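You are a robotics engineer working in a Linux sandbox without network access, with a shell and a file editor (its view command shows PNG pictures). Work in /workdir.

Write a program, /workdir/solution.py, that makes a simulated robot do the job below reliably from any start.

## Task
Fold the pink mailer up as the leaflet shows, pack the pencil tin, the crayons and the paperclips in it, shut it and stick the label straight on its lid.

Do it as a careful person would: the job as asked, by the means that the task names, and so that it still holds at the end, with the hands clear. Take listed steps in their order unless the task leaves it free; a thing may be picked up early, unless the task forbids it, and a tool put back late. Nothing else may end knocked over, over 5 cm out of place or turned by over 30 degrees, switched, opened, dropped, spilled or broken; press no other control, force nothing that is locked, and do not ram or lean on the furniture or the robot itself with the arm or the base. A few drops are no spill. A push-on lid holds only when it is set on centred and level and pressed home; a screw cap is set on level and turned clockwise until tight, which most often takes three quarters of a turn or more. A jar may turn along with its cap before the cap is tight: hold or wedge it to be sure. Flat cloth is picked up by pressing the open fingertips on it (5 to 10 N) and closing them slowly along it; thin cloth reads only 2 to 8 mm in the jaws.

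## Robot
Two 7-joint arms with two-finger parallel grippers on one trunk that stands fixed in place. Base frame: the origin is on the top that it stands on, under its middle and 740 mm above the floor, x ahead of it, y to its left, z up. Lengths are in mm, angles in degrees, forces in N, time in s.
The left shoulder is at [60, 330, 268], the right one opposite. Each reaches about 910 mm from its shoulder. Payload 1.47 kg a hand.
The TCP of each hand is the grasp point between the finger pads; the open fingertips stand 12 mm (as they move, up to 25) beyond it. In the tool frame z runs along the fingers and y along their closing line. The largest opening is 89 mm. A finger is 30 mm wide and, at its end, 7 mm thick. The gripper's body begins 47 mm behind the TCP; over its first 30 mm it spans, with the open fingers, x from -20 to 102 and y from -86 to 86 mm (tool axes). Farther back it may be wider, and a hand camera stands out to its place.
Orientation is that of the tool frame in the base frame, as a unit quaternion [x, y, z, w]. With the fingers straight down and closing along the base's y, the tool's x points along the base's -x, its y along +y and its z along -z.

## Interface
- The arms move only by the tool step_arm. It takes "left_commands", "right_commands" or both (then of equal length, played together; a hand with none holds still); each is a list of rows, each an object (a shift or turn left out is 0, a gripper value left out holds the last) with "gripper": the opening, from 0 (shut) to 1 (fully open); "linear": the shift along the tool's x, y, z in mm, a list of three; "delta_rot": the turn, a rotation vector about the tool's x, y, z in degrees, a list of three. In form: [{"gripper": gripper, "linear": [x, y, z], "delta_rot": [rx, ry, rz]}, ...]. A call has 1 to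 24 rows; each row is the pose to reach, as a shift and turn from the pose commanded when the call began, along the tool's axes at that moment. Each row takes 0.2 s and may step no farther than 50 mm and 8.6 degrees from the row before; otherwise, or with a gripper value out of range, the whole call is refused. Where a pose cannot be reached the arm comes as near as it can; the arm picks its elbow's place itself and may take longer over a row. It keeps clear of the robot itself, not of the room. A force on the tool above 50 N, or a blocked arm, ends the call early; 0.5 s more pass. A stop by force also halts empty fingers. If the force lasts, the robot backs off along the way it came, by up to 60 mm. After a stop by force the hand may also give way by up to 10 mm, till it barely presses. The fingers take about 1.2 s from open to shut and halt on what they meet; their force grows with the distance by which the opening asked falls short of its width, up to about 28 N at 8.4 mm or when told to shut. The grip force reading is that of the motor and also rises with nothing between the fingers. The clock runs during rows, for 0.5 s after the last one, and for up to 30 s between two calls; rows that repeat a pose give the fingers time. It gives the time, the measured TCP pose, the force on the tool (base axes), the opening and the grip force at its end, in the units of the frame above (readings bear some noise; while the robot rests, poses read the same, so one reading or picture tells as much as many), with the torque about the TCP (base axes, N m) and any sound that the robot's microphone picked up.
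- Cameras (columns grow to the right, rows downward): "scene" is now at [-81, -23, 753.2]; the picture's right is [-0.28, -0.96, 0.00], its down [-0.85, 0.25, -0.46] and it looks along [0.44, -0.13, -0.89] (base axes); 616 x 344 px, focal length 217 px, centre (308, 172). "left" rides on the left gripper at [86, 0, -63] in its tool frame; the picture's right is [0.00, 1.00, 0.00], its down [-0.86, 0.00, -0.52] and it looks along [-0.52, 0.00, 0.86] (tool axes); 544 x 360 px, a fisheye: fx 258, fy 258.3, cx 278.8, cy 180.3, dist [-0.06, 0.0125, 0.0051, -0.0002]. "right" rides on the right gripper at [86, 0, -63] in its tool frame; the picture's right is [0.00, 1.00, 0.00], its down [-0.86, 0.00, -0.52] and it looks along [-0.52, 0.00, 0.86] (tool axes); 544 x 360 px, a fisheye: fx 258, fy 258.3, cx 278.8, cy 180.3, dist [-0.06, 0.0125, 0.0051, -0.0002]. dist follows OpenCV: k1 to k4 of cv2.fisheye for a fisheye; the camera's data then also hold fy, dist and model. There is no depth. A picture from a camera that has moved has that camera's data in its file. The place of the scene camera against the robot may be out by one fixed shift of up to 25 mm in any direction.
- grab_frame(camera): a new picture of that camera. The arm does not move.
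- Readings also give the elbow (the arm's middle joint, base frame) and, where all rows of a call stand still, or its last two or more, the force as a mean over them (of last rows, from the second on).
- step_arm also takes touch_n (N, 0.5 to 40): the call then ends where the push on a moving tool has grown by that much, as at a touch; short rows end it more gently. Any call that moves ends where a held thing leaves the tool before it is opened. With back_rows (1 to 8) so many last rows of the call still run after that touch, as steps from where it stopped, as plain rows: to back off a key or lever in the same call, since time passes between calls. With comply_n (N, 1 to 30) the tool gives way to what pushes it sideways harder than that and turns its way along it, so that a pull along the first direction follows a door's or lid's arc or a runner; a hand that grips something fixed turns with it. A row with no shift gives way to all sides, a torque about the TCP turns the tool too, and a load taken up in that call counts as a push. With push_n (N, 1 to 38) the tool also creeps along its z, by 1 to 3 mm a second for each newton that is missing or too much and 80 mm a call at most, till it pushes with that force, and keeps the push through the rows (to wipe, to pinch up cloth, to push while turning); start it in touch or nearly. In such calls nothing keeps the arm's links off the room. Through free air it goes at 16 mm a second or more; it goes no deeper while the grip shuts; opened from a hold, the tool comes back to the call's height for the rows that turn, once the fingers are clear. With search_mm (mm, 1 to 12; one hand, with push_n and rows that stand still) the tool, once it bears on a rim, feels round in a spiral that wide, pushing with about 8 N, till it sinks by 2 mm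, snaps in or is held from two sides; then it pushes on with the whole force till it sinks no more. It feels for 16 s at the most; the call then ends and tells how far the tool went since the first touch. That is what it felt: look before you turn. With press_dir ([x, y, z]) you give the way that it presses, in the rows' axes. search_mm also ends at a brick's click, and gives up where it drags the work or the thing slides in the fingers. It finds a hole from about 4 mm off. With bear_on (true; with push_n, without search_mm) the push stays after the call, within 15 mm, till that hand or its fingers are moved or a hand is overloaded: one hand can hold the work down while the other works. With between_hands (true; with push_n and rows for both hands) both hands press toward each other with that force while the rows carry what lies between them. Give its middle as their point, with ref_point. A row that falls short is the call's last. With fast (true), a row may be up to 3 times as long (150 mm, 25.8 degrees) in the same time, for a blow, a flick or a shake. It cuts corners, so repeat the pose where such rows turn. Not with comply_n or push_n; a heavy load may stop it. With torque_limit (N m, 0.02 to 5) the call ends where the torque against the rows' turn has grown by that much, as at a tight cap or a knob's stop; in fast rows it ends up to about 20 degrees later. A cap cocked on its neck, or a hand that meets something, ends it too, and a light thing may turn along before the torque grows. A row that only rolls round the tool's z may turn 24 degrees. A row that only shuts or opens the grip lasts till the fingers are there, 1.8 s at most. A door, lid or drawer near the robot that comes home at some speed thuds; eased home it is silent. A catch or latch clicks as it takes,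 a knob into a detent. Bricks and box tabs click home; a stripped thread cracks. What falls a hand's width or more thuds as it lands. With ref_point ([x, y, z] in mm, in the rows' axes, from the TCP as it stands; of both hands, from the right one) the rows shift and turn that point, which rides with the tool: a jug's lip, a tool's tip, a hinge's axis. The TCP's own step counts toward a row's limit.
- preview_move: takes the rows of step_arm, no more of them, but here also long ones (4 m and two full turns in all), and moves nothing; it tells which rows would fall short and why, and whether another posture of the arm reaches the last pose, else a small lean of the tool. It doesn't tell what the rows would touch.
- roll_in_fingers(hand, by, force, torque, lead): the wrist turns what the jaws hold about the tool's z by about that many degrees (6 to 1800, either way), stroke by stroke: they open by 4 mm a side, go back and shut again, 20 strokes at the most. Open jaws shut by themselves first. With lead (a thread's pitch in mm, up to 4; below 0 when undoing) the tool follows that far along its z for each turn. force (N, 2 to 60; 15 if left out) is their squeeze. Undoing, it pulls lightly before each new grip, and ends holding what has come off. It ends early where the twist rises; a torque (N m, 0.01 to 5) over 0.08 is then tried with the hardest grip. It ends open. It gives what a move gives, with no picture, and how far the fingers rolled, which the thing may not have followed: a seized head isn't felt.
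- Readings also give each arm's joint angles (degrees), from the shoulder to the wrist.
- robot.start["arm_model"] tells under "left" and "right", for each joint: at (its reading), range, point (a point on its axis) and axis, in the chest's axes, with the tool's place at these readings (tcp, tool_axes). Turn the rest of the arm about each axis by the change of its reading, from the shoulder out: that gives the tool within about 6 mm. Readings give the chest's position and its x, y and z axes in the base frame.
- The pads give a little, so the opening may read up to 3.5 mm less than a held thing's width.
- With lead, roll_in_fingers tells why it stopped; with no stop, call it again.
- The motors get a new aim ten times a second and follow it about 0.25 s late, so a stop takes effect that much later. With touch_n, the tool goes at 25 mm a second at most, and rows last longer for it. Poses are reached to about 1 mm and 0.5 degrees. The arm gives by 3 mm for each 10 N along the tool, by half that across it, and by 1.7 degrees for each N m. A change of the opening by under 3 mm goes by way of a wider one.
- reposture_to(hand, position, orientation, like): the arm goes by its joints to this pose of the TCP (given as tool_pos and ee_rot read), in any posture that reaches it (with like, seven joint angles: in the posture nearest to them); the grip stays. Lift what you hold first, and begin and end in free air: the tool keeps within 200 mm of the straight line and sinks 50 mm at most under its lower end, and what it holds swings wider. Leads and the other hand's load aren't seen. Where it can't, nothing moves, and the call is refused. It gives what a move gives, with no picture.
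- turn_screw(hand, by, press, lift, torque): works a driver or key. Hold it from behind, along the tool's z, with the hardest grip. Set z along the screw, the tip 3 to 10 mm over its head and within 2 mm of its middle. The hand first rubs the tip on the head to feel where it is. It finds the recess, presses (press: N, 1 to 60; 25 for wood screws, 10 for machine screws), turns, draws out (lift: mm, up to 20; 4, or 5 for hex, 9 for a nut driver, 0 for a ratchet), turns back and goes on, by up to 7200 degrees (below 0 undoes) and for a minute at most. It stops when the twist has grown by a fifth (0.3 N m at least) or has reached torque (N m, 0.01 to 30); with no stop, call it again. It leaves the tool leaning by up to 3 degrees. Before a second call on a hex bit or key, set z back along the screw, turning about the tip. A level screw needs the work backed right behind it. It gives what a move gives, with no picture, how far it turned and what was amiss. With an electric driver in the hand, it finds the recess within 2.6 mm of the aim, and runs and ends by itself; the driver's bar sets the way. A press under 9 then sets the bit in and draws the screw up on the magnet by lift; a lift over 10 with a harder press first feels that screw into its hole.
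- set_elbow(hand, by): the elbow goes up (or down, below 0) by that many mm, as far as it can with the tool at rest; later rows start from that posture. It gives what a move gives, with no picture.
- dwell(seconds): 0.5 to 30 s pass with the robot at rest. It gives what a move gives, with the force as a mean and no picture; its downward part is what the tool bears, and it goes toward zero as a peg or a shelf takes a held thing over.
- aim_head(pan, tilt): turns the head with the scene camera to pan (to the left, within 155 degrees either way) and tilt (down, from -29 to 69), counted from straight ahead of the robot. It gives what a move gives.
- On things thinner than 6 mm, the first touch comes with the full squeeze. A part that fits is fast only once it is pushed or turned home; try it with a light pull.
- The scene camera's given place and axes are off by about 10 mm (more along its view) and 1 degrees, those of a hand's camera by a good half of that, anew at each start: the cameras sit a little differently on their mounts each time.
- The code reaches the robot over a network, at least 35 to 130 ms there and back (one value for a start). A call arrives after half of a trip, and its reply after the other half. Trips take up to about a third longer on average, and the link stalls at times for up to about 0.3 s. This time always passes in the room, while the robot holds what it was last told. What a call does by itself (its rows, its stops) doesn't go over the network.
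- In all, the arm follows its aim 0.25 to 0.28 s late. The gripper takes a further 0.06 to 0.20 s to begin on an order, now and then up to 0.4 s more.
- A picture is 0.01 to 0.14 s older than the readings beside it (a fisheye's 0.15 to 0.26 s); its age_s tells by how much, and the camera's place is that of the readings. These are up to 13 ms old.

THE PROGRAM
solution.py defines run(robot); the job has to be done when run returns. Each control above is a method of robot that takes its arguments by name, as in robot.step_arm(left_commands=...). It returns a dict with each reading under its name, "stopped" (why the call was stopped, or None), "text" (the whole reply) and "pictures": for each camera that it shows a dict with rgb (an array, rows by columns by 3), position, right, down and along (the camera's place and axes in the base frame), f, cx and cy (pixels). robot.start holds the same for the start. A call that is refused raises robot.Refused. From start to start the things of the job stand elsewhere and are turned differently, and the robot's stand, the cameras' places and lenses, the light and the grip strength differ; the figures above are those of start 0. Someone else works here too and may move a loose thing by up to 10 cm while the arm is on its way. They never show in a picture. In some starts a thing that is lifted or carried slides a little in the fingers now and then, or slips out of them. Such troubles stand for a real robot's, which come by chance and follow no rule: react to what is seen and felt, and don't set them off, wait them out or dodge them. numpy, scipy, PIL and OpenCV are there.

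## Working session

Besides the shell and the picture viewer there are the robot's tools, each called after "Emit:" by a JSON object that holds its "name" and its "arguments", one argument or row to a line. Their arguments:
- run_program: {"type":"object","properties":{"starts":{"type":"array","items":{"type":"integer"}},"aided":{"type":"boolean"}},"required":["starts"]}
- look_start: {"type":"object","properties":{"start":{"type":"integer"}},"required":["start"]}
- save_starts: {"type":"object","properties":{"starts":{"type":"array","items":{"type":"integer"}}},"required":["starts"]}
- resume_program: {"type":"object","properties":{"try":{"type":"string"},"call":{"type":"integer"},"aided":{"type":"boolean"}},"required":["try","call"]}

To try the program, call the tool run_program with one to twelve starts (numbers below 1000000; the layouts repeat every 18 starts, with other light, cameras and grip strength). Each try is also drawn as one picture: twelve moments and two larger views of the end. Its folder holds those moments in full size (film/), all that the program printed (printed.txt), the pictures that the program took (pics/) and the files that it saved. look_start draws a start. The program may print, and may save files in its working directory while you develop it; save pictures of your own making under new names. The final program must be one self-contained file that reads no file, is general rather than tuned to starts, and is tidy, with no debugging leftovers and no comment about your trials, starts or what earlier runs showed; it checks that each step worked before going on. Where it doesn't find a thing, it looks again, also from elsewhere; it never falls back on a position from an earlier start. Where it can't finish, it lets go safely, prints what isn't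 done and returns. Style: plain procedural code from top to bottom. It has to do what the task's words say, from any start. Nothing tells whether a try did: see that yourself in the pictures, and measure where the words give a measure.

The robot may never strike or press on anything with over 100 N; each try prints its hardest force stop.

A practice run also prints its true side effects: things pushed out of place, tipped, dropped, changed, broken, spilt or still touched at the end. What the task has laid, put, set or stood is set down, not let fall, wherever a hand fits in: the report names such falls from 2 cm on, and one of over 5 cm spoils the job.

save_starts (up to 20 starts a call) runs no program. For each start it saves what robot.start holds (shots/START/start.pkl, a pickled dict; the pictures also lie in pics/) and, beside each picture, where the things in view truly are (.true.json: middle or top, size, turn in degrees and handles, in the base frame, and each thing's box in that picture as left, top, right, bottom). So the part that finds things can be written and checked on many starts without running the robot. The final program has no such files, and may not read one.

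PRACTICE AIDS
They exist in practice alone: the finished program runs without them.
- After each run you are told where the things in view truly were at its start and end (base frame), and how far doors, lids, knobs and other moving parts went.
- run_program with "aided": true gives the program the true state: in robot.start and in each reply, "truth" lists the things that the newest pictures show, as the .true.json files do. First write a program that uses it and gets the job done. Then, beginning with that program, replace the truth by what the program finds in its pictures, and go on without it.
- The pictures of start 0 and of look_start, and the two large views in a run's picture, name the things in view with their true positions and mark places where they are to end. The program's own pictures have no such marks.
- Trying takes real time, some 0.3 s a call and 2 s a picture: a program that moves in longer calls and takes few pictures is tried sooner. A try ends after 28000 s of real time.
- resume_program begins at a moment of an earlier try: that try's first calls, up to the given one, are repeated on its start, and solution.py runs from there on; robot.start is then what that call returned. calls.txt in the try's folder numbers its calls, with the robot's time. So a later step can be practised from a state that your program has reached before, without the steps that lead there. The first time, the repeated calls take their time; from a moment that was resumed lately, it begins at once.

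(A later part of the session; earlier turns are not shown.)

```bash
cd /workdir && sed -n 1,620p dev/job.py
```

```text
# ---------------------------------------------------------------- finding things

def look(*cameras):
    wait(0.5)
    return [take_picture(camera) for camera in cameras]


def survey(swing=6):
    for hand in sorted(HANDS, key=lambda hand: -abs(tool_pose(hand)[1, 3])):
        park(hand, swing)
    return look('scene', *HANDS)


def spot(name, views, calibrate=False):
    """Look for the flat mailer, the label on its feeder or one of the goods in some pictures; tell whether it is there."""
    turns, reaches = (0,), (8, 5, 3)
    if name == 'mailer':
        shape, reaches = {'pink': mailer_faces({})}, (16, 10, 6, 4, 3)
        guesses = search(views, [('pink', shape['pink'], 1)], 2, 8, 1)
    elif name == 'label':
        shape, turns = FEEDER, (0, 90, 180, 270)
        rim = [slab(-59, 59, 52, 91), slab(-59, -52, -25, 52), slab(52, 59, -25, 52)]
        guesses = search(views, [('white', shape['white'], 0.4), ('dark', rim, 0.6)], 75, 5, 6)
    else:
        colour, size = GOODS[name]
        shape = {colour: cuboid(*size)}
        guesses = search(views, [(colour, shape[colour][:1], 1)], size[2], 5, 3)
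    for guess in guesses:
        fits = [fit_outline(views, lying(shape), guess + (0, 0, turn), (40, 40, 20), reaches, calibrate) for turn in turns]
        numbers, share = max(fits, key=lambda fit: fit[1])
        if share > 0.45:
            break
    else:
        return False
    if name == 'mailer':
        st.mailer = flat_pose(*numbers)
    else:
        corners = np.vstack(sum(shape.values(), []))
        st.places[name] = flat_pose(*numbers)
        st.blocks[name] = st.places[name] @ pose((corners.max(0) + corners.min(0)) / 2), np.ptp(corners, axis=0) / 2, 0
    return True


def find(name, views, calibrate=False):
    """Find a thing in these pictures, or else in new ones from other places."""
    swings = [55, -25, 6]
    while not spot(name, views, calibrate):
        if not swings:
            raise Failed(f'the {name} could not be found')
        views = survey(swings.pop(0))


def find_leaflet(views):
    """Note the leaflet if it stands ahead of the robot: its drawings are the spots off the mailer that look pink from all sides."""
    spots = np.mgrid[200:750:6, -700:700:8, 30:200:8].reshape(3, -1).T * 1.0
    votes = np.zeros((2, len(spots)))
    for view in views:
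        pixels = project(view, spots)
        blank = cv2.dilate(silhouette(view, [carry(st.mailer, face) for face in mailer_faces({})]), np.ones((9, 9), np.uint8))
        pink = sample(view, 'pink', pixels) - map_coordinates(blank, pixels.T[::-1], order=0)
        votes += np.array([pink > 0.25, pink < 0.25]) & ~hidden(view, spots)
    x, y, z = spots[(votes[0] >= 5) & (votes[1] == 0)].T
    if len(x) > 100:
        foot, middle = np.polyfit(y, x - z / 2, 1), np.percentile(y, (1, 99)).mean()
        stand = flat_pose(np.polyval(foot, middle), middle, heading((1, -foot[0]))) @ pose(axes=spin(27 * V))
        st.blocks['leaflet'] = stand @ pose((15, 0, 148)), (20, 215, 150), 0


def leaflet_ahead():
    return 'leaflet' in st.blocks


def look_over_table():
    """Find the table and all things. The flat mailer, seen from all round, shows how the cameras really sit."""
    note(st.robot.aim_head(pan=0, tilt=65))
    views = survey()
    st.table = find_table(views)
    find('mailer', views, calibrate=True)
    middle = np.array([300, 0.6 * st.mailer[1, 3], 270])
    for hand in HANDS:
        outward = (middle - st.model[hand]['point'][0]) * (1, 1, 0)
        for turn in (-115, 0, 115):
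            travel(hand, [(pose(middle, tool_axes(-UP, spin(UP * turn) @ outward)), 0)])
            views += look(hand)
        park(hand)
    find('mailer', views, calibrate=True)
    st.table = find_table(views[:3])
    find_leaflet(views)
    for name in (*GOODS, 'label'):
        find(name, views)


def pink_cover(views, place, folds):
    """How well the mailer, at a place and with given creases, covers the pink in some pictures."""
    faces = [carry(place, face) for face in mailer_faces(folds)]
    return sum(np.sum(silhouette(view, faces) * (view.looks['pink'] - 0.35)) for view in views)


def trace_mailer(views):
    """Roughly where the half-made mailer has got to, as a pose."""
    place = st.mailer
    for step in (50, 50, 25, 25, 12, 12, 6):
        options = [place @ flat_pose(*(np.array(way) - 1) * (step, step, step / 5)) for way in np.ndindex(3, 3, 3)]
        place = max(options, key=lambda option: pink_cover(views, option, st.folds))
    return place


def see_mailer(side, *gauged):
    """Look at the half-made mailer from one end, and measure its place and its loose creases anew.

    The gauged creases are first sought over their whole range; the least of their angles is given.
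    """
    hand, outward = hand_on(side), unit(side * U - 0.8 * V)
    loose = [name for name in st.folds if name not in st.locked]

    def model(numbers):
        return lying({'pink': mailer_faces({**st.folds, **dict(zip(loose, numbers[3:]))})})(numbers[:3])

    for lean, height, lost in ((20, 240, False), (5, 310, True), (12, 280, True)):
        travel(hand, on_mailer(tips_at((side * 175, -85, height), leaning(outward, lean, outward))))
        views, folds = look(hand, 'scene', OTHER[hand]), dict(st.folds)
        place = trace_mailer(views[:2]) if lost else st.mailer
        for name in gauged:
            folds[name] = max(range(-28, 125, 4), key=lambda angle:
                              pink_cover(views[:2], place, {**folds, name: angle}) - 3 * abs(angle - st.folds[name]))
        guess = [*place[:2, 3], heading(place[:, 0])] + [folds[name] for name in loose]
        numbers, share = fit_outline(views, model, guess, [20, 20, 8] + [4] * len(loose), (20,) * lost + (12, 8, 5, 3))
        if share > (0.45 if lost else 0.6):
            st.mailer = flat_pose(*numbers[:3])
            st.folds.update(zip(loose, numbers[3:]))
            return min([st.folds[name] for name in gauged], default=None)
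    raise Failed('the mailer does not look as it should')


# ---------------------------------------------------------------- hand poses on the mailer

FRONT, BACK = np.array([0, -64, 1.5]), np.array([0, 64, 1.5])


def on_mailer(*path):
    return [(st.mailer @ target, opening) for target, opening in path]


def offset(waypoint, by):
    return pose(st.mailer[:3, :3] @ by) @ waypoint[0], waypoint[1]


def above(waypoint, height):
    return offset(waypoint, height * UP)


def leaning(toward, angle, camera):
    """Axes of a hand that points down, with its wrist leaning toward one side."""
    return spin(np.cross(UP, unit(toward)) * angle) @ tool_axes(-UP, camera)


def hand_on(side):
    """The hand that works at the mailer's +u end (side 1) or its -u end (side -1)."""
    return 'left' if side * st.mailer[1, 0] > 0 else 'right'


def tip_height(hand):
    half = width(hand) / 2 + 7
    corners = [(x, y, tip_reach(min(width(hand), OPEN))) for x in (-15, 15) for y in (-half, half)]
    return carry(tool_pose(hand), corners)[:, 2].min()


def pushing(point, normal, axes):
    """The shut hand with its fingertips against a point of a panel that faces along normal."""
    x, y, z = normal @ axes
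    clearance = 15 * abs(x) + max(half * abs(y) + back * z for half, back in ((7, 0), (13, 15), (13, 27)))
    return on_mailer(tips_at(point + normal * clearance, axes))[0]


def front_flap(side):
    return SimpleNamespace(frame=flat_pose(side * 30, -64, 0), length=75, camera=side)


def side_flap(side, v):
    return SimpleNamespace(frame=flat_pose(side * 183, v, side * 90), length=82 + 3 * (abs(v) > 8), camera=-side)


def on_edge(flap, angle, lean, opening=OPEN, depth=0.0, bite=0.0):
    """The open hand with the inside of one finger behind the free edge of a flap that stands at an angle.

    The finger reaches past the edge by depth and aims into it by bite.
    """
    axes = leaning(-V, lean, flap.camera * U)
    point = carry(turn_about(1.5 * UP, -U * angle), (0, bite - flap.length, 0.7))
    return st.mailer @ flap.frame @ tips_at(point + depth * axes[:, 2], axes, opening, -V)[0], opening


def on_front_wall(u, lean=0.0, floor=0.0, wall=90.0):
    """The shut hand on the front wall, leaning toward the nearer end, for angles of the floor and the wall to the table."""
    end = np.sign(u) * U
    motion = pose(128 * np.array([0, 1 - cos(floor), sin(floor)])) @ turn_about(FRONT, U * (90 - wall))
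    return st.mailer @ motion @ tips_at((u, -64, 46), leaning(end, lean, end), 3)[0], 0


def behind_lid(side, angle):
    """The open hand with one finger under the lid's wing, for an angle of the back wall."""
    over = np.interp(angle, (80, 105), (0, 1))
    axes = (spin(-U * np.interp(angle, (60, 90), (5, 0)))
            @ leaning(side * U, np.interp(angle, (25, 80), (5, 28)), side * U + 0.36 * over * V))
    depth = np.interp(angle, (25, 85), (35, 25))
    point = carry(turn_about(BACK, U * angle), (side * (126 - 22 * over), 251 - depth * over, 0.7))
    return on_mailer(tips_at(point + depth * (1 - over) * axes[:, 2], axes, OPEN, V))[0]


def on_back(side, angle, radius):
    """The shut hand behind the back wall or the lid, so far from the back wall's crease."""
    along, normal = np.array([0, cos(angle), sin(angle)]), np.array([0, sin(angle), -cos(angle)])
    point = BACK + side * np.interp(radius, (66, 246), (25, 65)) * U + radius * along + 1.5 * normal
    return pushing(point, normal, leaning(V, np.interp(angle, (60, 125), (0, 8)), side * U))


def behind_ear(side, end, angle):
    """The shut hand outside an ear of the back wall (end 1) or the front wall (end -1)."""
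    along, normal = np.array([(side * cos(angle), -end * sin(angle), 0), (side * sin(angle), end * cos(angle), 0)])
    turn, lean, height, radius = 0, 25, 34, 48
    if end > 0:
        turn, lean, height, radius = (np.interp(angle, (15, 75), ends) for ends in ((0, 48), (48, 35), (24, 28), (51, 48)))
    point = [side * 104.5, end * 72, height] + radius * along + 1.5 * normal
    return pushing(point, normal, spin(-side * turn * UP) @ leaning(side * U, lean, -V))


def ear_path(side, name):
    """The hand's way in behind an ear, and its path in bending it."""
    if name == 'back ear':
        end, first, offsets = 1, -44, ((side * 50, 15, 110), (side * 50, 15, 10), (0, 15, 0))
    else:
        end, first, offsets = -1, 0, ((0, -45, 85), (0, -42, 20), (0, -24, 0))
    path = [behind_ear(side, end, angle) for angle in np.linspace(first, 152, 14)]
    return [offset(path[0], by) for by in offsets], path


def under_side(side, radius, angle, lean=25, opening=60):
    """The open hand with its outer finger under a side flap, so far from the outer wall's crease."""
    point = np.array([side * (108 + radius * cos(angle)), 0, 1.5 + radius * sin(angle)])
    return on_mailer(tips_at(point, leaning(side * U, lean, -V), opening, side * U))[0]


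def astride_side(side, u, z, lean, opening):
    """The hand astride a side wall, with its outer fingertip at u and z and its wrist clear of the upright lid."""
    axes = spin(U * np.clip(lean, 4, 6)) @ leaning(side * U, lean, -V)
    return on_mailer(tips_at((side * u, -22, z), axes, opening, side * U))[0]


def lid_frames(lid, tuck):
    """Frames on the lid's crease and on the tuck flap's: z runs along the panel, and y out of its outer face."""
    first = pose((0, 64, 76.5), spin(U * lid))
    return first, first @ pose(125 * UP, spin(U * tuck))


def on_tuck_flap(side, lid, tuck, opening, back=0):
    axes = leaning(side * U, 55, side * U)
    return st.mailer @ lid_frames(lid, tuck)[1] @ tips_at((side * 62, 0, 42) - back * axes[:, 2], axes, 3)[0], opening


def behind_wing(side, angle):
    along, normal = np.array([(side * cos(angle), -sin(angle), 0), (side * sin(angle), cos(angle), 0)])
    axes = spin(-side * np.interp(angle, (10, 150), (18, 58)) * UP) @ leaning(side * U, 72, -side * U)
    return pushing([side * 97, 64 - 10 * cos(angle), 146] + 48 * along + 1.5 * normal, normal, axes)


def over_lid(side, lid, radius, lean, opening):
    """The hand astride the tuck flap's crease, with its rear fingertip on the lid."""
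    point = carry(lid_frames(lid, 0)[0], (side * 20, 1.5, radius))
    return on_mailer(tips_at(point, leaning(-V, lean, side * U), opening, V))[0]


def tucking(side, lid, tuck, lean, reach=45):
    """The same, with its front fingertip on the tuck flap, so far from the crease."""
    first, second = lid_frames(lid, tuck)
    _, depth, radius = carry(np.linalg.inv(first) @ second, (0, 1.5, reach))
    opening = (1.5 - depth) / cos(lid - lean)
    return over_lid(side, lid, radius - opening * sin(lid - lean), lean, opening)


# ---------------------------------------------------------------- holding the mailer

def hold_down(hand, point, axes, newtons):
    down = pushing(np.array(point), UP, axes)
    travel(hand, [above(down, 130), down])
    move(hand, [above(down, 3)])
    bear_down(hand, newtons)


def hold_floor(side):
    """Press on the floor just beyond its middle, leaning out of the other hand's way: more so if the wrist must flip over."""
    hand, point = hand_on(side), np.array([-side * 15, 52, 3])
    for outward in (side * U, side * U + 0.2 * V):
        axes = leaning(outward, 28, outward)
        if rate_postures(hand, [above(pushing(point, UP, axes), height) for height in (130, 0)])[0][0, 5] > 0:
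            break
    hold_down(hand, point, axes, 30)


def hold_flap(side):
    """Press on a side flap that still lies flat, at a spot that has the table under it."""
    for v in (-8, 10, 28, 46):
        if table_room(carry(st.mailer, (side * 176, v, 0))) > 15:
            return hold_down(hand_on(side), (side * 176, v, 3), leaning(side * U, 28, -V), 30)
    raise Failed('the mailer hangs too far over the edge of the table')


def let_up(hand, height=130):
    shift(hand, 25 * UP, step=12)
    settle(hand)
    shift(hand, (height - 25) * UP)


def step_aside(side):
    let_up(hand_on(side), 50)
    shift(hand_on(side), st.mailer[:3, :3] @ (side * 90, 0, 90))


def holds_card(hand):
    return 1.5 < width(hand) < 5.5


def take_front_wall(side, lean=4):
    """Pinch the front wall, which holds the mailer still for the other hand."""
    hand = hand_on(side)
    for _ in range(3):
        closing = [(offset(on_front_wall(side * 45, lean), -opening / 7 * V)[0], opening) for opening in (70, 55, 40, 25, 10, 0)]
        travel(hand, [above(closing[0], 100), closing[0]])
        if not move(hand, closing, rest=5) and holds_card(hand):
            st.folds['front'] = 89
            return
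        leave_front_wall(side)
        see_mailer(side)
    raise Failed('the front wall could not be held')


def leave_front_wall(side):
    grip(hand_on(side), 40)
    let_up(hand_on(side), 110)


def overbend(hand, path, seconds):
    """Push a panel along a path and hold it there while its crease takes a set; give its force, in the mailer's axes."""
    move(hand, path)
    wait(seconds)
    return force(hand) @ st.mailer[:3, :3]


# ---------------------------------------------------------------- the workplace

def table_edge():
    """How far ahead of the robot the table ends."""
    return 300 + table_room((300, 0))


def moved_to(place, path):
    return [(place @ np.linalg.inv(st.mailer) @ target, opening) for target, opening in path]


def creasing(side):
    return [on_front_wall(side * 30, 0, floor, wall) for floor, wall in ((0, 90), (72, 90), (0, 112))]


def slide_to(x, y, yaw, bend):
    """The mailer's poses on its way to a place; with a bend above 1 it goes sideways first, with one below 1 forward."""
    (x0, y0), yaw0 = st.mailer[:2, 3], heading(st.mailer[:, 0])
    return [flat_pose(x0 + (x - x0) * ahead, y0 + (y - y0) * aside, yaw0 + wrap(yaw - yaw0) * aside)
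            for ahead, aside in np.linspace(0.1, 1, 10)[:, None] ** np.maximum((bend, 1 / bend), 1)]


def inner_place(side, aside=0, berth=165):
    """A place for the mailer between the arms, well on the table and so far from the leaflet."""
    ahead = min(table_edge() - 70, 360)
    while leaflet_ahead() and block_distance(np.array([ahead, side * aside, 0]), st.blocks['leaflet']) < berth:
        ahead -= 2
    return flat_pose(ahead, side * aside, 90 + side * 4)


def folding_work(side, whole=True):
    """The hands' most cramped paths in folding, each with the end of the mailer whose hand takes it.

    Short of the whole work, the front ears and the side walls are left out.
    """
    work = [(side, creasing(side)), (-side, [behind_lid(-side, angle) for angle in (24, 80, 138)]),
            (-side, [on_back(-side, 56, 246), on_back(-side, 156, 66)])]
    for end in (1, -1):
        ears = [offset(behind_ear(end, 1, -44), (end * 50, 15, 10)), behind_ear(end, 1, 60), behind_ear(end, -1, 0)]
        wall = [on_edge(side_flap(end, -34 * (end != side)), 0, 4, bite=-14), astride_side(end, 275, 60, 45, 64)]
        work += [(end, ears), (end, wall)] if whole else [(end, ears[:2])]
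    return work


def space_needed(work):
    """In the mailer's frame: marks along the edges of the blank, and balls that fill the hands at their work."""
    rim = np.vstack([np.linspace(face, np.roll(face, 1, axis=0), 7).reshape(-1, 3) for face in mailer_faces({'front': 90})])
    balls = [hand_balls([target], opening) for _, path in work for target, opening in moved_to(pose(), path)]
    return rim + 7 * UP, np.vstack([ball[0][0] for ball in balls]), np.concatenate([ball[1] for ball in balls])


def swept(way, rim, middles, radii):
    """Balls for all the space that the blank takes on its way, and the hands at its end."""
    marks = np.vstack([carry(place, rim) for place in way])
    return np.vstack([marks, carry(way[-1], middles)])[None], np.append(np.zeros(len(marks)), radii)


def choose_workplace(side):
    """The way to a place where the mailer's front faces away from the robot, its lid has room to rise and both hands can work."""
    work = folding_work(side, whole=not leaflet_ahead())
    space = space_needed(work)
    lid = space[0][space[0][:, 1] > 139]
    posts = [(-10, 0)] + [st.model[hand]['point'][0][:2] for hand in HANDS]

    def crowding(x, y, yaw, bend):
        goal, balls = flat_pose(x, y, yaw), swept(slide_to(x, y, yaw, bend), *space)
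        gaps = np.linalg.norm(carry(goal, lid)[:, None, :2] - posts, axis=2).min(0)
        lacks = [min(5 * (15 - room(balls, [block])[0]), 12 if name in GOODS else 500) for name, block in st.blocks.items()]
        lacks += [3 * (60 - gaps[0]), 3 * (76 - gaps[1:].min()), 0.4 * (x + 46 - table_edge()), bend != 1,
                  3 * (20 - table_room(carry(goal, [(176, 46, 0), (-176, 46, 0)])).min())]
        return np.maximum(lacks, 0).sum() + 0.05 * abs(abs(y) - 175) + 0.3 * abs(yaw - 90) + 0.05 * abs(x - 380)

    farthest, best = min(table_edge() - 30, 396), (np.inf, None)
    places = [(farthest - back, np.sign(st.mailer[1, 3]) * y, yaw)
              for back in (0, 16, 36, 52) for y in range(70, 261, 15) for yaw in range(75, 106, 5)]
    options = [min((crowding(*place, bend), place, bend) for bend in (1, 4, 0.25)) for place in places]
    for cost, place, bend in sorted(options)[:60]:
        for end, path in work:
            if cost < best[0]:
                cost += max(22 - rate_postures(hand_on(end), moved_to(flat_pose(*place), path))[1][0], 0)
        best = min(best, (cost, (*place, bend)), key=lambda option: option[0])
    return slide_to(*best[1])


def clear_away(balls):
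    """Set aside the goods that lie in a space that the mailer or the hands are going to sweep."""
    for attempt in range(8):
        names = [name for name in GOODS if room(balls, [st.blocks[name]])[0] < 12]
        if not names:
            return
        carry_over(names[0], attempt, balls)
        find('mailer', survey())
    raise Failed('no room could be made for folding')


def pin_blank():
    """Press on the blank's middle and draw it to where it has room to turn; give the hand that presses, and that place."""
    pivots = np.insert(np.mgrid[130:300:5, -130:131:5].reshape(2, -1).T, 2, 0, axis=1)
    costs = sum(np.clip(308 - block_distance(pivots, block), 0, 8 if name in GOODS else 300) for name, block in st.blocks.items())
    pivot = pivots[np.argmin(costs + np.linalg.norm(pivots - carry(st.mailer, 55 * V), axis=1) / 10)]
    clear_away((pivot[None, None], np.array([285])))
    hand = 'left' if pivot[1] > 0 else 'right'
    hold_down(hand, (0, 55, 3), st.mailer[:3, :3].T @ leaning(pivot - st.model[hand]['point'][0], 20, U), 14)
    way = pivot - carry(st.mailer, 55 * V)
    shift(hand, way, step=3, **pressing(hand, 14))
    st.mailer = pose(way) @ st.mailer
    return hand, pivot


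def turn_blank():
    """Till the blank's front faces away from the robot, one hand pins its middle and the other pushes an edge round."""
    for _ in range(6):
        if abs(wrap(90 - heading(st.mailer[:, 0]))) < 45:
            return
        pin, pivot = pin_blank()
        hand, sense = OTHER[pin], 1 if pin == 'right' else -1
        edges = [(93, 295, U), (225, -60, -V), (-225, 60, V), (-120, -139, -V)]
        edges = [(np.array([sense * u, v, 0]), normal * (sense, 1, 1)) for u, v, normal in edges]
        starts = [pushing(point + 15 * normal, normal, leaning(point, -8, point))[0] for point, normal in edges]
        leads = [(sense * heading(start[:3, 3] - pivot) + 40) % 360 for start in starts]
        turn = min(sense * (90 - heading(st.mailer[:, 0])) % 360 + 4, 115 - min(leads))
        path = [(turn_about(pivot, sense * angle * UP) @ starts[np.argmin(leads)], 0) for angle in np.linspace(0, turn, 21)]
        travel(hand, [above(path[0], 120), *path[::5]])
        move(hand, [above(path[0], 3)])
        bear_down(hand, 4)
        move(hand, [above(stop, 3) for stop in path], step=12, **pressing(hand, 4))
        let_up(hand)
        let_up(pin)
        find('mailer', survey())
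    raise Failed('the mailer could not be turned round')


# ---------------------------------------------------------------- folding

def feel_edge(hand, flap, newtons):
    """Skim the table with one fingertip till it pushes on a flap's edge; give the bite and the height aimed at."""
    lift = 3.0
    for bite, height in ((-11, 2), (-8, 1), (-5, 0)):
        move(hand, [above(on_edge(flap, 0, 4, bite=bite), lift)], rest=1)
        lift += height - tip_height(hand)
    for bite in np.linspace(-4, -2, 6):
        move(hand, [above(on_edge(flap, 0, 4, bite=bite), lift)], rest=3)
        if force(hand)[2] > 1.8 or tip_height(hand) < -2:
            break
        lift -= 0.9
    push = 0
    while push < newtons - 1.5 and bite < 22 and force(hand)[2] < 15:
        bite += np.clip((newtons - push) / 1.3, 1, 5)
        if move(hand, [above(on_edge(flap, 0, 4, bite=bite), lift)], step=2, rest=3):
            break
        push = -force(hand) @ (st.mailer @ flap.frame)[:3, 1] - 0.4 * max(force(hand)[2], 0)
    return bite, lift + max(force(hand)[2], 0) / 3


def reach_flap(hand, flap, afterwards):
    travel(hand, [above(on_edge(flap, 0, 4, bite=-14), 110), on_edge(flap, 0, 4), on_edge(flap, 20, 25), *afterwards])


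def prise(hand, flap, newtons):
    """Lift a flat flap by one fingertip that pushes on its edge, till its crease takes a set; tell whether it came."""
    move(hand, [above(on_edge(flap, 0, 4, bite=-14), 30)])
    if move(hand, [above(on_edge(flap, 0, 4, bite=-14), 6)], touch_n=10):
        return False
    bite, lift = feel_edge(hand, flap, newtons)
    arc = [above(on_edge(flap, angle, 4, bite=bite + newtons * angle / 250), lift) for angle in np.linspace(0, 47, 9)]
    move(hand, arc, rest=8)
    came = -force(hand) @ (st.mailer @ flap.frame)[:3, 1] > 1.3
    move(hand, [on_edge(flap, angle, 4, bite=bite) for angle in (40, 33, 26)] + [on_edge(flap, 23, 4, bite=-14)])
    return came


def raise_front_wall(side):
    """One hand holds the floor; the other lifts the front wall, and ends pinching it upright.

    Gives the way to the workplace, for which the arm's posture has been chosen too.
    """
    hand, flap = hand_on(side), front_flap(side)
    for attempt in range(5):
        way = choose_workplace(side)
        clear_away(swept(way + leaflet_ahead() * [inner_place(side)], *space_needed(folding_work(side))))
        before = st.mailer
        hold_floor(-side)
        reach_flap(hand, flap, [on_front_wall(side * 30), *moved_to(way[-1], creasing(side))])
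        if spot('mailer', look(hand, 'scene')) and np.linalg.norm((st.mailer - before)[:3, 3]) < 12 \
                and prise(hand, flap, 12 + attempt):
            path = [on_edge(flap, 22, 15, 70, 0, -14), on_edge(flap, 20, 25, 60, 19, -14), on_edge(flap, 20, 25, 60, 19)]
            path += [on_edge(flap, angle, min(25, 90 - angle), min(60, 115 - angle), 18 + angle / 8) for angle in range(30, 91, 10)]
            move(hand, path + [on_front_wall(side * 30)], rest=5)
            if holds_card(hand):
                st.folds['front'] = 89
                step_aside(-side)
                return way
            grip(hand, 60)
        let_up(hand)
        let_up(OTHER[hand])
        find('mailer', survey())
    raise Failed('the front wall could not be lifted')


def move_to_workplace(side, way):
    """Slide the mailer by its front wall."""
    path = [moved_to(place, [on_front_wall(side * 30)])[0] for place in way]
    st.mailer = way[-1]
    if move(hand_on(side), path, step=12, rest=2) or not holds_card(hand_on(side)):
        raise Failed('the mailer could not be moved into the clear')


def break_long_creases(side):
    """Lift the floor by the front wall while the back wall is held flat; then bend the front wall well past upright."""
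    hand, helper = hand_on(side), hand_on(-side)
    hold_down(helper, (side * 15, 100, 3), leaning(-side * U, 28, -side * U), 22)
    overbend(hand, [on_front_wall(side * 30, floor=angle) for angle in np.linspace(7, 72, 10)], 3)
    move(hand, [on_front_wall(side * 30, floor=angle) for angle in (60, 50, 40, 34)])
    step_aside(-side)
    move(hand, [on_front_wall(side * 30, floor=angle) for angle in (25, 15, 7, 0)], rest=2)
    path = [on_front_wall(side * 30, wall=angle) for angle in np.linspace(90, 139, 8)]
    overbend(hand, path, 4)
    move(hand, path[::-1] + [on_front_wall(side * 30, wall=82)], rest=2)
    if not holds_card(hand):
        raise Failed('the front wall slipped from the fingers')
    st.folds.update(front=80, back=28, lid=0)
    hold_down(helper, (-side * 70, 20, 3), leaning(-side * U, 20, -side * U), 10)
    leave_front_wall(side)
    hold_flap(side)
    let_up(helper)
    see_mailer(-side, 'back')


def raise_back_wall(side):
    """Swing the back wall up by a finger under the lid's wing."""
    hand = hand_on(side)
    for _ in range(3):
        path = [behind_lid(side, angle) for angle in np.linspace(np.clip(st.folds['back'] - 3, 14, 40), 138, 14)]
        clear = offset(path[0], 16 * V)
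        travel(hand, [above(clear, 90), clear, *path[::3]])
        move(hand, [clear])
        move(hand, path[1:], rest=10)
        move(hand, path[:4:-1] + [offset(path[5], (side * 70, 0, 30))])
        st.folds['back'] = 68
        if see_mailer(side, 'back') > 52:
            return
    raise Failed('the back wall could not be raised')


def crease_back_wall(side):
    """Push the lid far over, then press on the back wall itself, so that it springs back to upright."""
    hand = hand_on(side)
    for _ in range(3):
        path = [on_back(side, angle, 246) for angle in np.linspace(st.folds['back'] - 14, 135, 10)]
        path += [on_back(side, 134, 110), on_back(side, 130, 66), on_back(side, 140, 66)]
        travel(hand, [above(path[0], 100), *path[::3], on_back(side, 160, 66)])
        move(hand, path)
        for angle in range(145, 167, 3):
            move(hand, [on_back(side, angle, 66)], rest=5)
            if np.linalg.norm(force(hand)) > 36:
                break
        wait(4)
        move(hand, path[:1:-1] + [above(path[2], 70)])
        st.folds.update({'back': 91, 'front': 72, ('back ear', 1): -24, ('back ear', -1): -24})
        if see_mailer(side, 'back') > 86:
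            return
    raise Failed('the back wall does not stay up')


def push_in_ear(side, name):
    """Bend an ear far inward; tell whether it was felt to push back."""
    hand, end = hand_on(side), 1 if name == 'back ear' else -1
    way, path = ear_path(side, name)
    move(hand, way)
    push = -end * overbend(hand, path, 4)[1]
    move(hand, path[:6:-1] + [offset(path[7], (side * 15, 0, 80))])
```

```bash
cd /workdir && sed -n 621,1190p dev/job.py
```

```text
    st.folds.update({(name, side): 88, 'back': 78})
    return push > 0.2


def fold_ears_at(side, names):
    paths = [ear_path(side, name) for name in names]
    for _ in range(3):
        travel(hand_on(side), paths[0][0] + [stop for _, path in paths for stop in path[::4]])
        felt = [push_in_ear(side, name) for name in names]
        if see_mailer(side, 'back') > 55 and all(felt):
            return
    raise Failed('the ears could not be folded in')


def fold_ears(side, *names):
    """Fold in ears at the end whose hand is free; then that hand holds the mailer, and the other one folds its own."""
    fold_ears_at(-side, names)
    hold_flap(-side)
    let_up(hand_on(side))
    fold_ears_at(side, names)


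def raise_side(side, v):
    """Prise a side flap off the table, get a finger under it and sweep it past upright."""
    hand, flap = hand_on(side), side_flap(side, v)
    for _ in range(5):
        reach_flap(hand, flap, [under_side(side, 113, 108)])
        if prise(hand, flap, 5.5):
            arc = [under_side(side, np.interp(angle, (3, 56), (146, 113)), angle) for angle in np.linspace(3, 108, 16)]
            move(hand, [under_side(side, 172, 9, 15, 70), under_side(side, 162, 3)])
            overbend(hand, arc, 4)
            move(hand, arc[:7:-1] + [offset(arc[8], (side * 15, 0, 70))])
            st.folds.update({('outer', side): 45, ('ridge', side): 10, ('inner', side): 10})
        else:
            let_up(hand)
            st.folds['outer', side] = 0
        if see_mailer(side, ('outer', side)) > 28:
            return
    raise Failed('a side wall could not be raised')


def right_lid(side):
    """Set the back wall all but upright: its ears then lie under the side walls' tops, and the lid's wings behind them."""
    hand = hand_on(side)
    path = [on_back(side, angle, 246) for angle in np.linspace(min(st.folds['back'], 80) - 12, 89.5, 5)]
    travel(hand, [above(path[0], 80), *path[::4]])
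    overbend(hand, path, 3)
    move(hand, [on_back(side, 85, 246), above(on_back(side, 85, 246), 60)])
    st.folds['back'] = 88


def press_tabs_home(side):
    """Squeeze a rolled side wall till its tabs are over their slots; then press on its top with the palm and ease the grip."""
    hand, clicks = hand_on(side), st.clicks
    grip(hand, 0)
    if width(hand) < 24:
        move(hand, [astride_side(side, 110, z, 0, 12) for z in (13, 13, 13, 11, 9)], rest=2)
        for newtons, opening in [(22, 12)] + 3 * [(5, 0), (28, 0), (28, 8), (28, 12)]:
            if st.clicks > clicks:
                return
            shift(hand, (0, 0, 0), opening, rest=10, push_n=newtons, bear_on=True)
            if 'blocked' in (st.reading['stopped'] or ''):
                return


def roll_side(side):
    """Raise a side wall with one finger while the other rolls its inner half over the ears, till its tabs click."""
    hand, clicks = hand_on(side), st.clicks
    for attempt in range(4):
        if attempt or ('outer', -side) not in st.locked:
            right_lid(side)
        way = [astride_side(side, 280, 130, 25, 64), astride_side(side, 275, 60, 45, 64)]
        way += [astride_side(side, u, z, 45, 64) for u, z in ((200, 22), (165, 25), (135, 45)) if attempt]
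        path = [astride_side(side, 110, *row) for row in ((58, 45, 64), (54, 15, 62), (48, 5, 60), (36, 0, 56), (29, 0, 50),
                                                          (23, 0, 42), (18, 0, 32), (14, 0, 24), (13, 0, 18), (13, 0, 12))]
        travel(hand, way + path[::9])
        move(hand, way)
        for stretch in range(0, len(path), 2):
            if move(hand, path[stretch:stretch + 2], step=12, rest=2):
                break
        if st.clicks == clicks and tip_height(hand) < 25:
            press_tabs_home(side)
        if st.clicks > clicks:
            move(hand, [astride_side(side, 114, z, 0, 19) for z in (10, 12, 16, 30)], rest=2)
            creases = [(name, side) for name in ('outer', 'ridge', 'inner', 'front ear', 'back ear')]
            st.folds.update(dict.fromkeys(creases, 90))
            st.locked.update(creases)
            return
        grip(hand, max(width(hand) + 4, 24))
        shift(hand, 70 * UP, step=6)
        let_up(hand)
        st.folds.update({('ridge', side): 35, ('inner', side): 70})
        see_mailer(side, ('outer', side), 'back')
    raise Failed('the tabs of a side wall did not click home')


def draw_in(side, place):
    """Slide the mailer to a place by the wall that a hand holds."""
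    move(hand_on(side), moved_to(place, [(st.aim[hand_on(side)], 0)]), step=12)
    st.mailer = place


def fold_mailer():
    turn_blank()
    side = 1 if st.mailer[1, 3] * st.mailer[1, 0] > 0 else -1
    near, far = hand_on(side), hand_on(-side)
    way = raise_front_wall(side)
    park(far)
    move_to_workplace(side, way)
    break_long_creases(side)
    raise_back_wall(-side)
    crease_back_wall(-side)
    if leaflet_ahead():
        fold_ears(side, 'back ear')
        take_front_wall(side)
        step_aside(-side)
        draw_in(side, inner_place(side))
        leave_front_wall(side)
        see_mailer(side)
        hold_flap(side)
        fold_ears(side, 'front ear')
    else:
        fold_ears(side, 'back ear', 'front ear')
    raise_side(side, 0)
    take_front_wall(side)
    let_up(far)
    raise_side(-side, -34)
    roll_side(-side)
    grip(far, 0)
    leave_front_wall(side)
    roll_side(side)
    grip(near, 0)
    grip(far, 30)
    let_up(far)
    park(far)
    draw_in(side, inner_place(side, 120, 112))
    grip(near, 30)
    let_up(near)
    see_mailer(side)


# ---------------------------------------------------------------- packing

def holding(lean, roll=0.0):
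    """The hand across a thing that lies along u, leaning toward its camera at the +u end."""
    height = 4 + 15 * abs(sin(lean)) + 20 * abs(sin(roll))
    return tips_at(height * UP, spin(U * roll) @ leaning(U, lean, U), 48)[0]


def slots_for(name, lean):
    """The hand's poses that lay a thing in the mailer: the two small boxes across its floor, the tin along them on top."""
    if name == 'pencil tin':
        return [st.mailer @ flat_pose(8 * end, -10, 90 - 90 * end, 20) @ holding(min(lean, 16), 8 * end) for end in (1, -1)]
    return [st.mailer @ flat_pose(*{'crayons': (31, 5), 'paperclips': (-31, 2)}[name], -90, 3) @ holding(np.clip(lean, 12, 19))]


def shoulder_berth(hand, swing):
    """The berth that the robot gives the shoulder of a parked arm, which bulges to one side."""
    shoulder = st.chest + st.model[hand]['point'][0]
    return flat_pose(*shoulder[:2], swing * np.sign(shoulder[1]), shoulder[2]) @ pose(25 * V), (0, 25, 0), 96


def swing_from(name, hand):
    """How far an arm is swung outward when parked, so that its shoulder leaves room over a thing."""
    over = st.places[name][:3, 3] + st.chest[2] * UP
    return max((6, 90), key=lambda swing: min(block_distance(over, shoulder_berth(hand, swing)), 90) - swing / 50)


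def obstacles(name):
    """All that the hand must keep off when it takes a thing, with the berth that the robot gives its own feet and shoulders."""
    berths = [shoulder_berth(hand, swing_from(name, hand)) for hand in HANDS]
    berths += [(pose(st.model[hand]['point'][0] + 40 * UP), 0, 88) for hand in HANDS]
    return robot_blocks() + berths + mailer_blocks() + [block for other, block in st.blocks.items() if other != name]


def approach(grasp, opening):
    """The way down to a thing. Between the robot's columns, the hand first comes in level from the front."""
    over = grasp @ pose(-110 * UP)
    ahead = max(220 - over[0, 3], 0) * (abs(over[1, 3]) < 300)
    return [(pose(part * ahead * U) @ over, opening) for part in (1, 0.5, 0)] + [(grasp, opening)]


def way_aside(name, hand, keep_free):
    """A short shift that takes a thing within easy reach and leaves room all round it, also from some balls."""
    ways = np.array([spin(UP * angle) @ (far * U) for angle in range(0, 360, 10) for far in range(80, 401, 20)])
    stops = st.places[name][:3, 3] + ways[:, None] * [[0.25], [0.5], [0.75], [1]]
    ends, radius = stops[:, -1], GOODS[name][1][0] / 2 + 30
    reach = np.linalg.norm(ends - st.model[hand]['point'][0], axis=1)
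    gaps = [room((stops + 110 * UP, np.array([45, 60, 75, 80])), obstacles(name)), table_room(ends) - radius,
            room((ends[:, None] + 8 * UP, radius), obstacles(name)), room((ends[:, None], 140), robot_blocks()) / 3,
            reach - 260, 680 - reach, ends[:, 0] - 200]
    if keep_free:
        gaps += [(np.linalg.norm(ends[:, None] - keep_free[0], axis=2) - keep_free[1]).min(1) - radius]
    return ways[np.argmax(np.minimum(gaps, 0).sum(0) - np.linalg.norm(ways, axis=1) / 20)]


def plan_grasp(name, caution, keep_free):
    """The hand, its pose on a thing, its opening and its pose for setting the thing down that leave the most room.

    Also tells whether the thing is only set aside: to keep some space free, or because it can only be taken awkwardly.
    """
    place, others, overhang = st.places[name], obstacles(name), GOODS[name][1][0] / 2 - 10
    options = sorted((abs(lean - 12) / 3 + abs(twist) / 3 + abs(roll) + 8 * (along > 0) + 8 * aside,
                      end + twist, lean, roll, along, aside) for aside in {True, bool(keep_free)} for end in (0, 180)
                     for twist, along in ((0, 0), (-22, 0), (22, 0), (0, overhang))[:3 + aside]
                     for lean in (12, 2, 19, 28, 40)[:4 + (along > 0)] for roll in (0, -7, 7))
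    best = -np.inf, None
    for hand in sorted(HANDS, key=lambda hand: np.linalg.norm(place[:3, 3] - st.model[hand]['point'][0])):
        margins = [rate_postures(hand, [above((slot, 0), 120), (slot, 0)])[1][0] for slot in slots_for(name, 12)]
        way = way_aside(name, hand, keep_free)
        for cost, turn, lean, roll, along, aside in options:
            grasp, opening = flat_pose(0, 0, turn) @ pose(along * U) @ holding(lean, roll), 66 if turn % 180 == 0 else 80
            goal = pose(way) @ place @ grasp if aside else slots_for(name, lean)[np.argmax(margins)]
            path = approach(place @ grasp, opening) + aside * [(pose(way / 2) @ place @ grasp, 48), (goal, 48)]
            score = min(25 + 6 * (hand_room(path[:4] + path[5:], others) - caution), 35 if aside else max(margins), 35) - cost
            if score > best[0]:
                postures, ratings = rate_postures(hand, path)
                score = min(score, ratings[0] - cost - (6 if aside else 30) * (postures[0, 5] < 0))
            if score > best[0]:
                best = score, (hand, grasp, opening, goal, aside)
    return best[1]


def is_packed(name, view, leeway):
    """Whether a thing shows on the mailer's floor, with at most some share of it where the lid's flaps come down."""
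    colour, (length, breadth, _) = GOODS[name]
    grid = np.insert(np.mgrid[-100:101:4, -60:61:4].reshape(2, -1).T, 2, 36 if name == 'pencil tin' else 20, axis=1)
    shares = (sample(view, colour, project(view, carry(st.mailer, grid))) > 0.5) * 16 / (length * breadth)
    return shares.sum() > 0.35 and shares[(abs(grid[:, 0]) > 90) | (grid[:, 1] < -54)].sum() < leeway


def holds_goods(hand):
    return 42 < width(hand) < 55 and st.opening[hand] == 0


def has_moved(before, after):
    gap = np.linalg.inv(before) @ after
    return np.linalg.norm(gap[:3, 3]) > 15 or abs(wrap(heading(gap[:, 0]), 180)) > 10


def take(name, hand, grasp, opening):
    """From above a thing, make sure that it is still there, go down and shut the fingers on it."""
    planned = st.places[name]
    if spot(name, look(hand, 'scene')) and not has_moved(planned, st.places[name]):
        grasp = st.places[name] @ flat_pose(0, 0, 180 * (planned[:, 0] @ st.places[name][:, 0] < 0)) @ grasp
        if not move(hand, [(grasp @ pose(-40 * UP), opening)], step=25, rest=1):
            if move(hand, [(grasp, opening)], touch_n=8):
                shift(hand, 5 * UP)
            grip(hand, 0)


def set_down(hand, goal):
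    """Lower a thing till it touches, and let go. If it has slid in the fingers and meets a wall, try to either side."""
    for along in (0, 14, -14, 28, -28):
        over = pose(along * unit(goal[:3, 0] * (1, 1, 0))) @ goal, 0
        move(hand, [above(over, min(st.aim[hand][2, 3] - goal[2, 3] + 12 * bool(along), 90))], rest=1)
        if not holds_goods(hand):
            break
        move(hand, [above(over, -6)], touch_n=5)
        if tool_pose(hand)[2, 3] < goal[2, 3] + 38:
            grip(hand, 59)
            break
    else:
        raise Failed('a thing did not go into the mailer')
    let_up(hand, 150)


def carry_over(name, attempt, keep_free=None):
    """Take a thing and lay it in the mailer or aside; see where it has come to lie, and tell whether it is packed."""
    hand, grasp, opening, goal, aside = plan_grasp(name, 1.5 * attempt, keep_free)
    way = approach(st.places[name] @ grasp, opening)
    park(OTHER[hand], swing_from(name, OTHER[hand]))
    travel(hand, way + aside * [((way[-1][0] + goal) / 2, 0), (goal, 0)])
    move(hand, way[2:3])
    take(name, hand, grasp, opening)
    del st.blocks[name]
    if not holds_goods(hand):
        grip(hand, opening)
    if holds_goods(hand) and aside:
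        move(hand, [above((stop, 0), 26) for stop in (st.aim[hand], goal)], step=15)
    else:
        move(hand, [(stop, st.opening[hand]) for stop, _ in way[2::-2]], step=25)
    if holds_goods(hand) and not aside:
        travel(hand, [above((goal, 0), 125), (goal, 0)], load=70)
    if holds_goods(hand):
        set_down(hand, goal)
    views = look(hand)
    if not aside and is_packed(name, views[0], 0.02 + 0.05 * attempt):
        return True
    find(name, views)
    return False


def pack(name):
    if not any(carry_over(name, attempt) for attempt in range(8)):
        raise Failed(f'the {name} could not be packed')


def pack_goods():
    for name in GOODS:
        pack(name)


# ---------------------------------------------------------------- shutting

def crease_tuck_flap(side):
    hand = hand_on(side)
    for _ in range(3):
        fold = [on_tuck_flap(side, -angle / 14, angle, 0) for angle in np.linspace(0, 132, 14)]
        clear = on_tuck_flap(side, 0, 0, 70, 100)
        travel(hand, [clear, *fold[::4], fold[-1]])
        move(hand, [on_tuck_flap(side, 0, 0, 70)])
        grip(hand, 0)
        if holds_card(hand):
            overbend(hand, fold, 4)
            move(hand, fold[:8:-1] + [on_tuck_flap(side, 0, 76, 0)])
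            grip(hand, 25)
            move(hand, [on_tuck_flap(side, 0, 76, 25, 100)])
            st.folds['tuck'] = 70
            return
        grip(hand, 70)
        move(hand, [clear])
        see_mailer(side)
    raise Failed('the tuck flap could not be folded')


def fold_wing(side):
    hand = hand_on(side)
    for _ in range(3):
        path = [behind_wing(side, angle) for angle in np.linspace(0, 170, 18)]
        way = [offset(path[0], (side * out, back, up)) for out, back, up in ((70, 10, 50), (55, 42, 20), (0, 42, 0))]
        travel(hand, way + path[1::4])
        move(hand, way)
        overbend(hand, path, 5)
        move(hand, path[:7:-1] + [offset(path[8], (side * 50, 0, 40))])
        st.folds['wing', side] = 96
        if see_mailer(side, ('wing', side)) > 84:
            return
    raise Failed('a wing of the lid could not be folded in')


def hold_ridge(side):
    """Press on the top of a side wall with a hand that lies nearly level, out of the lid's way."""
    hand = hand_on(side)
    down, = on_mailer(tips_at((side * 102, -30, 85), leaning(side * U, 72, -V)))
    travel(hand, [offset(down, (side * 70, 0, 30)), down])
    move(hand, [above(down, 12), above(down, 3)])
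    bear_down(hand, 12)


def lower_lid(side):
    """One finger brings the lid down while the other keeps the tuck flap curled in, till it is behind the front wall."""
    hand = hand_on(side)
    first = over_lid(side, 0, 108, -38, 62)
    way = [offset(first, (0, 35, up)) for up in (80, 10)] + [first]
    path = [tucking(side, *row) for row in ((3, 85, -27), (6, 98, -18), (10, 108, -10), (20, 113, -2), (30, 113, 4), (40, 114, 10))]
    travel(hand, way + path[::2] + [tucking(side, 62, 113, 20), over_lid(side, 90, 70, 0, 84)])
    move(hand, way)
    for waypoint in path:
        move(hand, [waypoint], step=15)
    for tuck in (118, 124, 130):
        for row in ((50, tuck, 15), (56, tuck, 18), (62, tuck, 20), (67, tuck, 18, 40), (73, tuck - 3, 13, 28), (78, 110, 8, 16)):
            move(hand, [tucking(side, *row)], step=15, rest=2)
            if force(hand)[2] > 9:
                break
        else:
            return
        move(hand, [tucking(side, lid, tuck + 6, lean) for lid, lean in ((52, 16), (42, 11))], step=8, rest=3)
    raise Failed('the tuck flap did not go in behind the front wall')


def press_lid_home(side):
    """The other hand makes way; one finger presses the lid down, and the second pushes the front wall upright."""
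    hand = hand_on(side)
    move(hand, [over_lid(side, 78, 68, 4, 80)], step=15)
    shift(OTHER[hand], 12 * UP, step=6)
    shift(OTHER[hand], st.mailer[:3, :3] @ (-side * 80, 0, 30))
    move(hand, [over_lid(side, *row) for row in ((88, 70, 0, 84), (90, 68, 14, 84))], step=6)
    move(hand, [over_lid(side, 90.5, 66, 14, opening) for opening in (80, 74, 70, 66)], rest=5)
    move(hand, [over_lid(side, 90, 66, 14, opening) for opening in (70, 74, 80)], rest=2)
    let_up(hand, 60)


def shut_mailer():
    side = 1 if st.mailer[1, 3] > 0 else -1
    near, far = hand_on(side), hand_on(-side)
    park(near)
    see_mailer(-side)
    take_front_wall(side, 20)
    park(far)
    draw_in(side, inner_place(side, 50, 112))
    see_mailer(-side)
    crease_tuck_flap(-side)
    fold_wing(-side)
    leave_front_wall(side)
    park(near)
    take_front_wall(-side, 20)
    fold_wing(side)
    hold_ridge(side)
    leave_front_wall(-side)
    lower_lid(-side)
    press_lid_home(-side)
    st.folds.update({'front': 90, 'back': 90, 'lid': 90, 'tuck': 90, ('wing', 1): 95, ('wing', -1): 95})
    st.locked.update(set(st.folds) - {'lid'})
    down = pushing(np.array([0, -40, 76]), UP, tool_axes(-UP, -side * U))
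    move(far, [above(down, 70)])
    move(far, [above(down, 5)], step=10)
    bear_down(far, 8)
    height = tip_height(far)
    let_up(far)
    park(near)
    if see_mailer(-side, 'lid') < 78 or height > 79:
        raise Failed('the lid did not go home')


# ---------------------------------------------------------------- labelling

def on_label(frame, corner, pitch, camera, opening=0, back=0):
    """The hand at a front corner of a label that lies level at a pose. The corner bends up along the fingers."""
    axes = leaning(-V, 90 - pitch, camera * U)
    return frame @ tips_at((corner * 35, -17, 0.7) - (14 + back) * axes[:, 2], axes, opening)[0], opening


def label_place():
    """Where the label goes, in the mailer's frame. It is laid from its -v side: the mailer's front, unless the leaflet stands there."""
    return flat_pose(12, 0, 180 * leaflet_ahead())


def laying(corner, camera, droop, opening=0, back=0):
    """The hand with the label's far edge on the lid, while the label still slopes down by an angle."""
    frame = st.mailer @ label_place() @ pose((0, 68.5 - 67 * cos(min(droop, 35)), 76 + 67 * sin(droop)))
    return on_label(frame, corner, 35, camera, opening, back)


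def plan_peeling():
    """The hand, corner, pitch and side of the camera with the most room, at the feeder and over the lid."""
    top = st.places['label'] @ pose(75 * UP)
    hand = min(HANDS, key=lambda hand: np.linalg.norm(top[:3, 3] - st.model[hand]['point'][0]))
    at_lid = {camera: rate_postures(hand, [laying(0, camera, 90), laying(0, camera, 0)])[1][0] for camera in (1, -1)}

    def score(option):
        path = [on_label(top @ pose(by), *option, 34) for by in (-45 * V, 0 * V, 100 * UP)]
        clear = hand_room(path, robot_blocks() + mailer_blocks())
        return min(rate_postures(hand, path)[1][0], clear + 10, at_lid[option[2]], 30) - abs(option[1] - 24) / 3

    return hand, *max(((corner, pitch, camera) for corner in (1, -1) for pitch in (24, 16, 32) for camera in (1, -1)), key=score)


def peel_label():
    """Pinch a corner of the label and roll it up sideways till the label comes off the feeder."""
    for _ in range(5):
        planned = st.places['label']
        hand, corner, pitch, camera = plan_peeling()
        outward = unit((planned[:3, 3] - st.model[hand]['point'][0]) + 100 * (U - planned[:3, 1]))
        travel(hand, [tips_at(planned[:3, 3] + 110 * outward + 200 * UP, leaning(outward, 25, outward))])
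        find('label', look(hand))
        if has_moved(planned, st.places['label']):
            continue
        top = st.places['label'] @ pose(75 * UP)
        way = [on_label(top @ pose(by), corner, pitch, camera, 34) for by in ((0, -60, 40), -45 * V, 0 * V)]
        travel(hand, way)
        move(hand, way[1:], step=15, rest=2)
        grip(hand, 0)
        for roll in (5, 10, 20, 30, 45):
            rolled = on_label(top @ turn_about((corner * 16.7, 0, 0), -V * roll * corner), corner, pitch, camera)
            move(hand, [rolled], rest=4)
            move(hand, [above(rolled, 3)], rest=4)
            if np.linalg.norm(force(hand)) < 1.5:
                move(hand, [above(rolled, 15)], step=4)
                move(hand, [above(rolled, 50), above(on_label(top, corner, 35, camera), 120)])
                return hand, corner, camera
        grip(hand, 10)
        move(hand, [on_label(top, corner, pitch, camera, 10, 50)], step=4)
    raise Failed('the label did not come off its feeder')


def see_label(side, height, droop):
    """Look for the label at a height over its place; give its u, v and yaw from there, or None."""
    def model(numbers):
        frame = st.mailer @ label_place() @ flat_pose(*numbers[:3], height) @ turn_about(-17 * V, -U * numbers[3])
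        return {'white': [carry(frame, slab(-50, 50, -50, 50))]}

    hand, beyond = hand_on(side), label_place()[:3, 1]
    for camera in (side * U + beyond, side * U):
        travel(hand, on_mailer(tips_at(carry(label_place(), (0, 30, 260)) + side * 40 * U, leaning(side * U, 10, camera))))
        numbers, share = fit_outline(look(hand, 'scene'), model, (0, 7, 0, droop), (15, 15, 10, 1 + droop / 5), (24, 14, 8, 4, 3))
        if share > 0.35:
            return numbers[:3]
    return None


def lay_label():
    """Bring the label over the lid, see how it hangs and lay it down; the other hand holds it there while the first lets go.

    Gives the end of the mailer at which that other hand works.
    """
    place = label_place()
    for _ in range(3):
        for hand in HANDS:
            park(hand)
        hand, corner, camera = peel_label()
        side = -1 if hand == hand_on(1) else 1
        path = [laying(corner, camera, droop) for droop in (90, 60, 43, 33, 23, 16, 9, 3, 0)] + [laying(corner, camera, 0, 10, 45)]
        travel(hand, [above(path[0], 50), path[-2]], load=90)
        move(hand, path[:1], step=5)
        hanging = see_label(side, 143, 50)
        if hanging is not None:
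            due = np.array([-1, 11, 3.5 * corner])
            slid = flat_pose(*(hanging - np.clip(hanging - due, -3, 3))) @ np.linalg.inv(flat_pose(*due))
            path = moved_to(st.mailer @ place @ np.linalg.inv(place @ slid), path)
            move(hand, path[:-1], step=5, rest=3)
            hold_down(OTHER[hand], carry(place, (0, 10, 76)), leaning(side * U + 0.3 * place[:3, 1], 40, side * U), 10)
            grip(hand, 10)
            move(hand, path[-1:], step=2)
            shift(hand, 50 * UP)
            park(hand)
            return side
    raise Failed('the label did not stay in the fingers')


def stick_label():
    side = lay_label()
    hand = hand_on(side)
    for u, v in ((0, 1), (1, 1), (1, 0), (-1, 0), (-1, 1), (-1, -1), (0, -1), (1, -1)):
        down = pushing(carry(label_place(), (33 * u, 1.5 + 33 * v, 76)), UP, tool_axes(-UP, side * U))
        let_up(hand, 28)
        move(hand, [above(down, 24), above(down, 12), above(down, 6)], step=15)
        bear_down(hand, 7)
    let_up(hand)
    see_mailer(side)
    stuck = see_label(side, 77, 0)
    if stuck is None or any(abs(stuck) > (35, 15, 8)):
        raise Failed('the label does not lie straight on the lid')


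# ---------------------------------------------------------------- the job

def start_up(robot):
    st.robot, st.reading, st.model = robot, robot.start, robot.start['arm_model']
    st.chest = np.array(robot.start['chest position'])
    st.aim = {hand: tool_pose(hand) for hand in HANDS}
    st.opening = {hand: width(hand) for hand in HANDS}
    st.casts, st.mounts = {}, {camera: np.zeros(6) for camera in ('scene', *HANDS)}
    st.mailer, st.folds, st.locked = pose(), {}, set()
    st.places, st.blocks, st.bearing, st.clicks = {}, {}, {}, 0


def let_go():
    """Set down what a hand still carries, and take both hands off the work."""
    for hand in HANDS:
        if holds_goods(hand):
            shift(hand, -tip_height(hand) * UP, touch_n=5)
        grip(hand, min(width(hand) + 14, OPEN))
        let_up(hand)


def run(robot):
    start_up(robot)
    steps = [(look_over_table, 'finding the things'), (fold_mailer, 'folding the mailer'), (pack_goods, 'packing it'),
             (shut_mailer, 'shutting it'), (stick_label, 'sticking the label on')]
    for index, (step, _) in enumerate(steps):
        try:
            step()
        except (Failed, robot.Refused) as trouble:
            print(f'Stopped: {trouble}. Not done: {", ".join(words for _, words in steps[index:])}.')
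            let_go()
            return
    for hand in HANDS:
        park(hand)
    print('The mailer is folded, packed, shut and labelled.')
```

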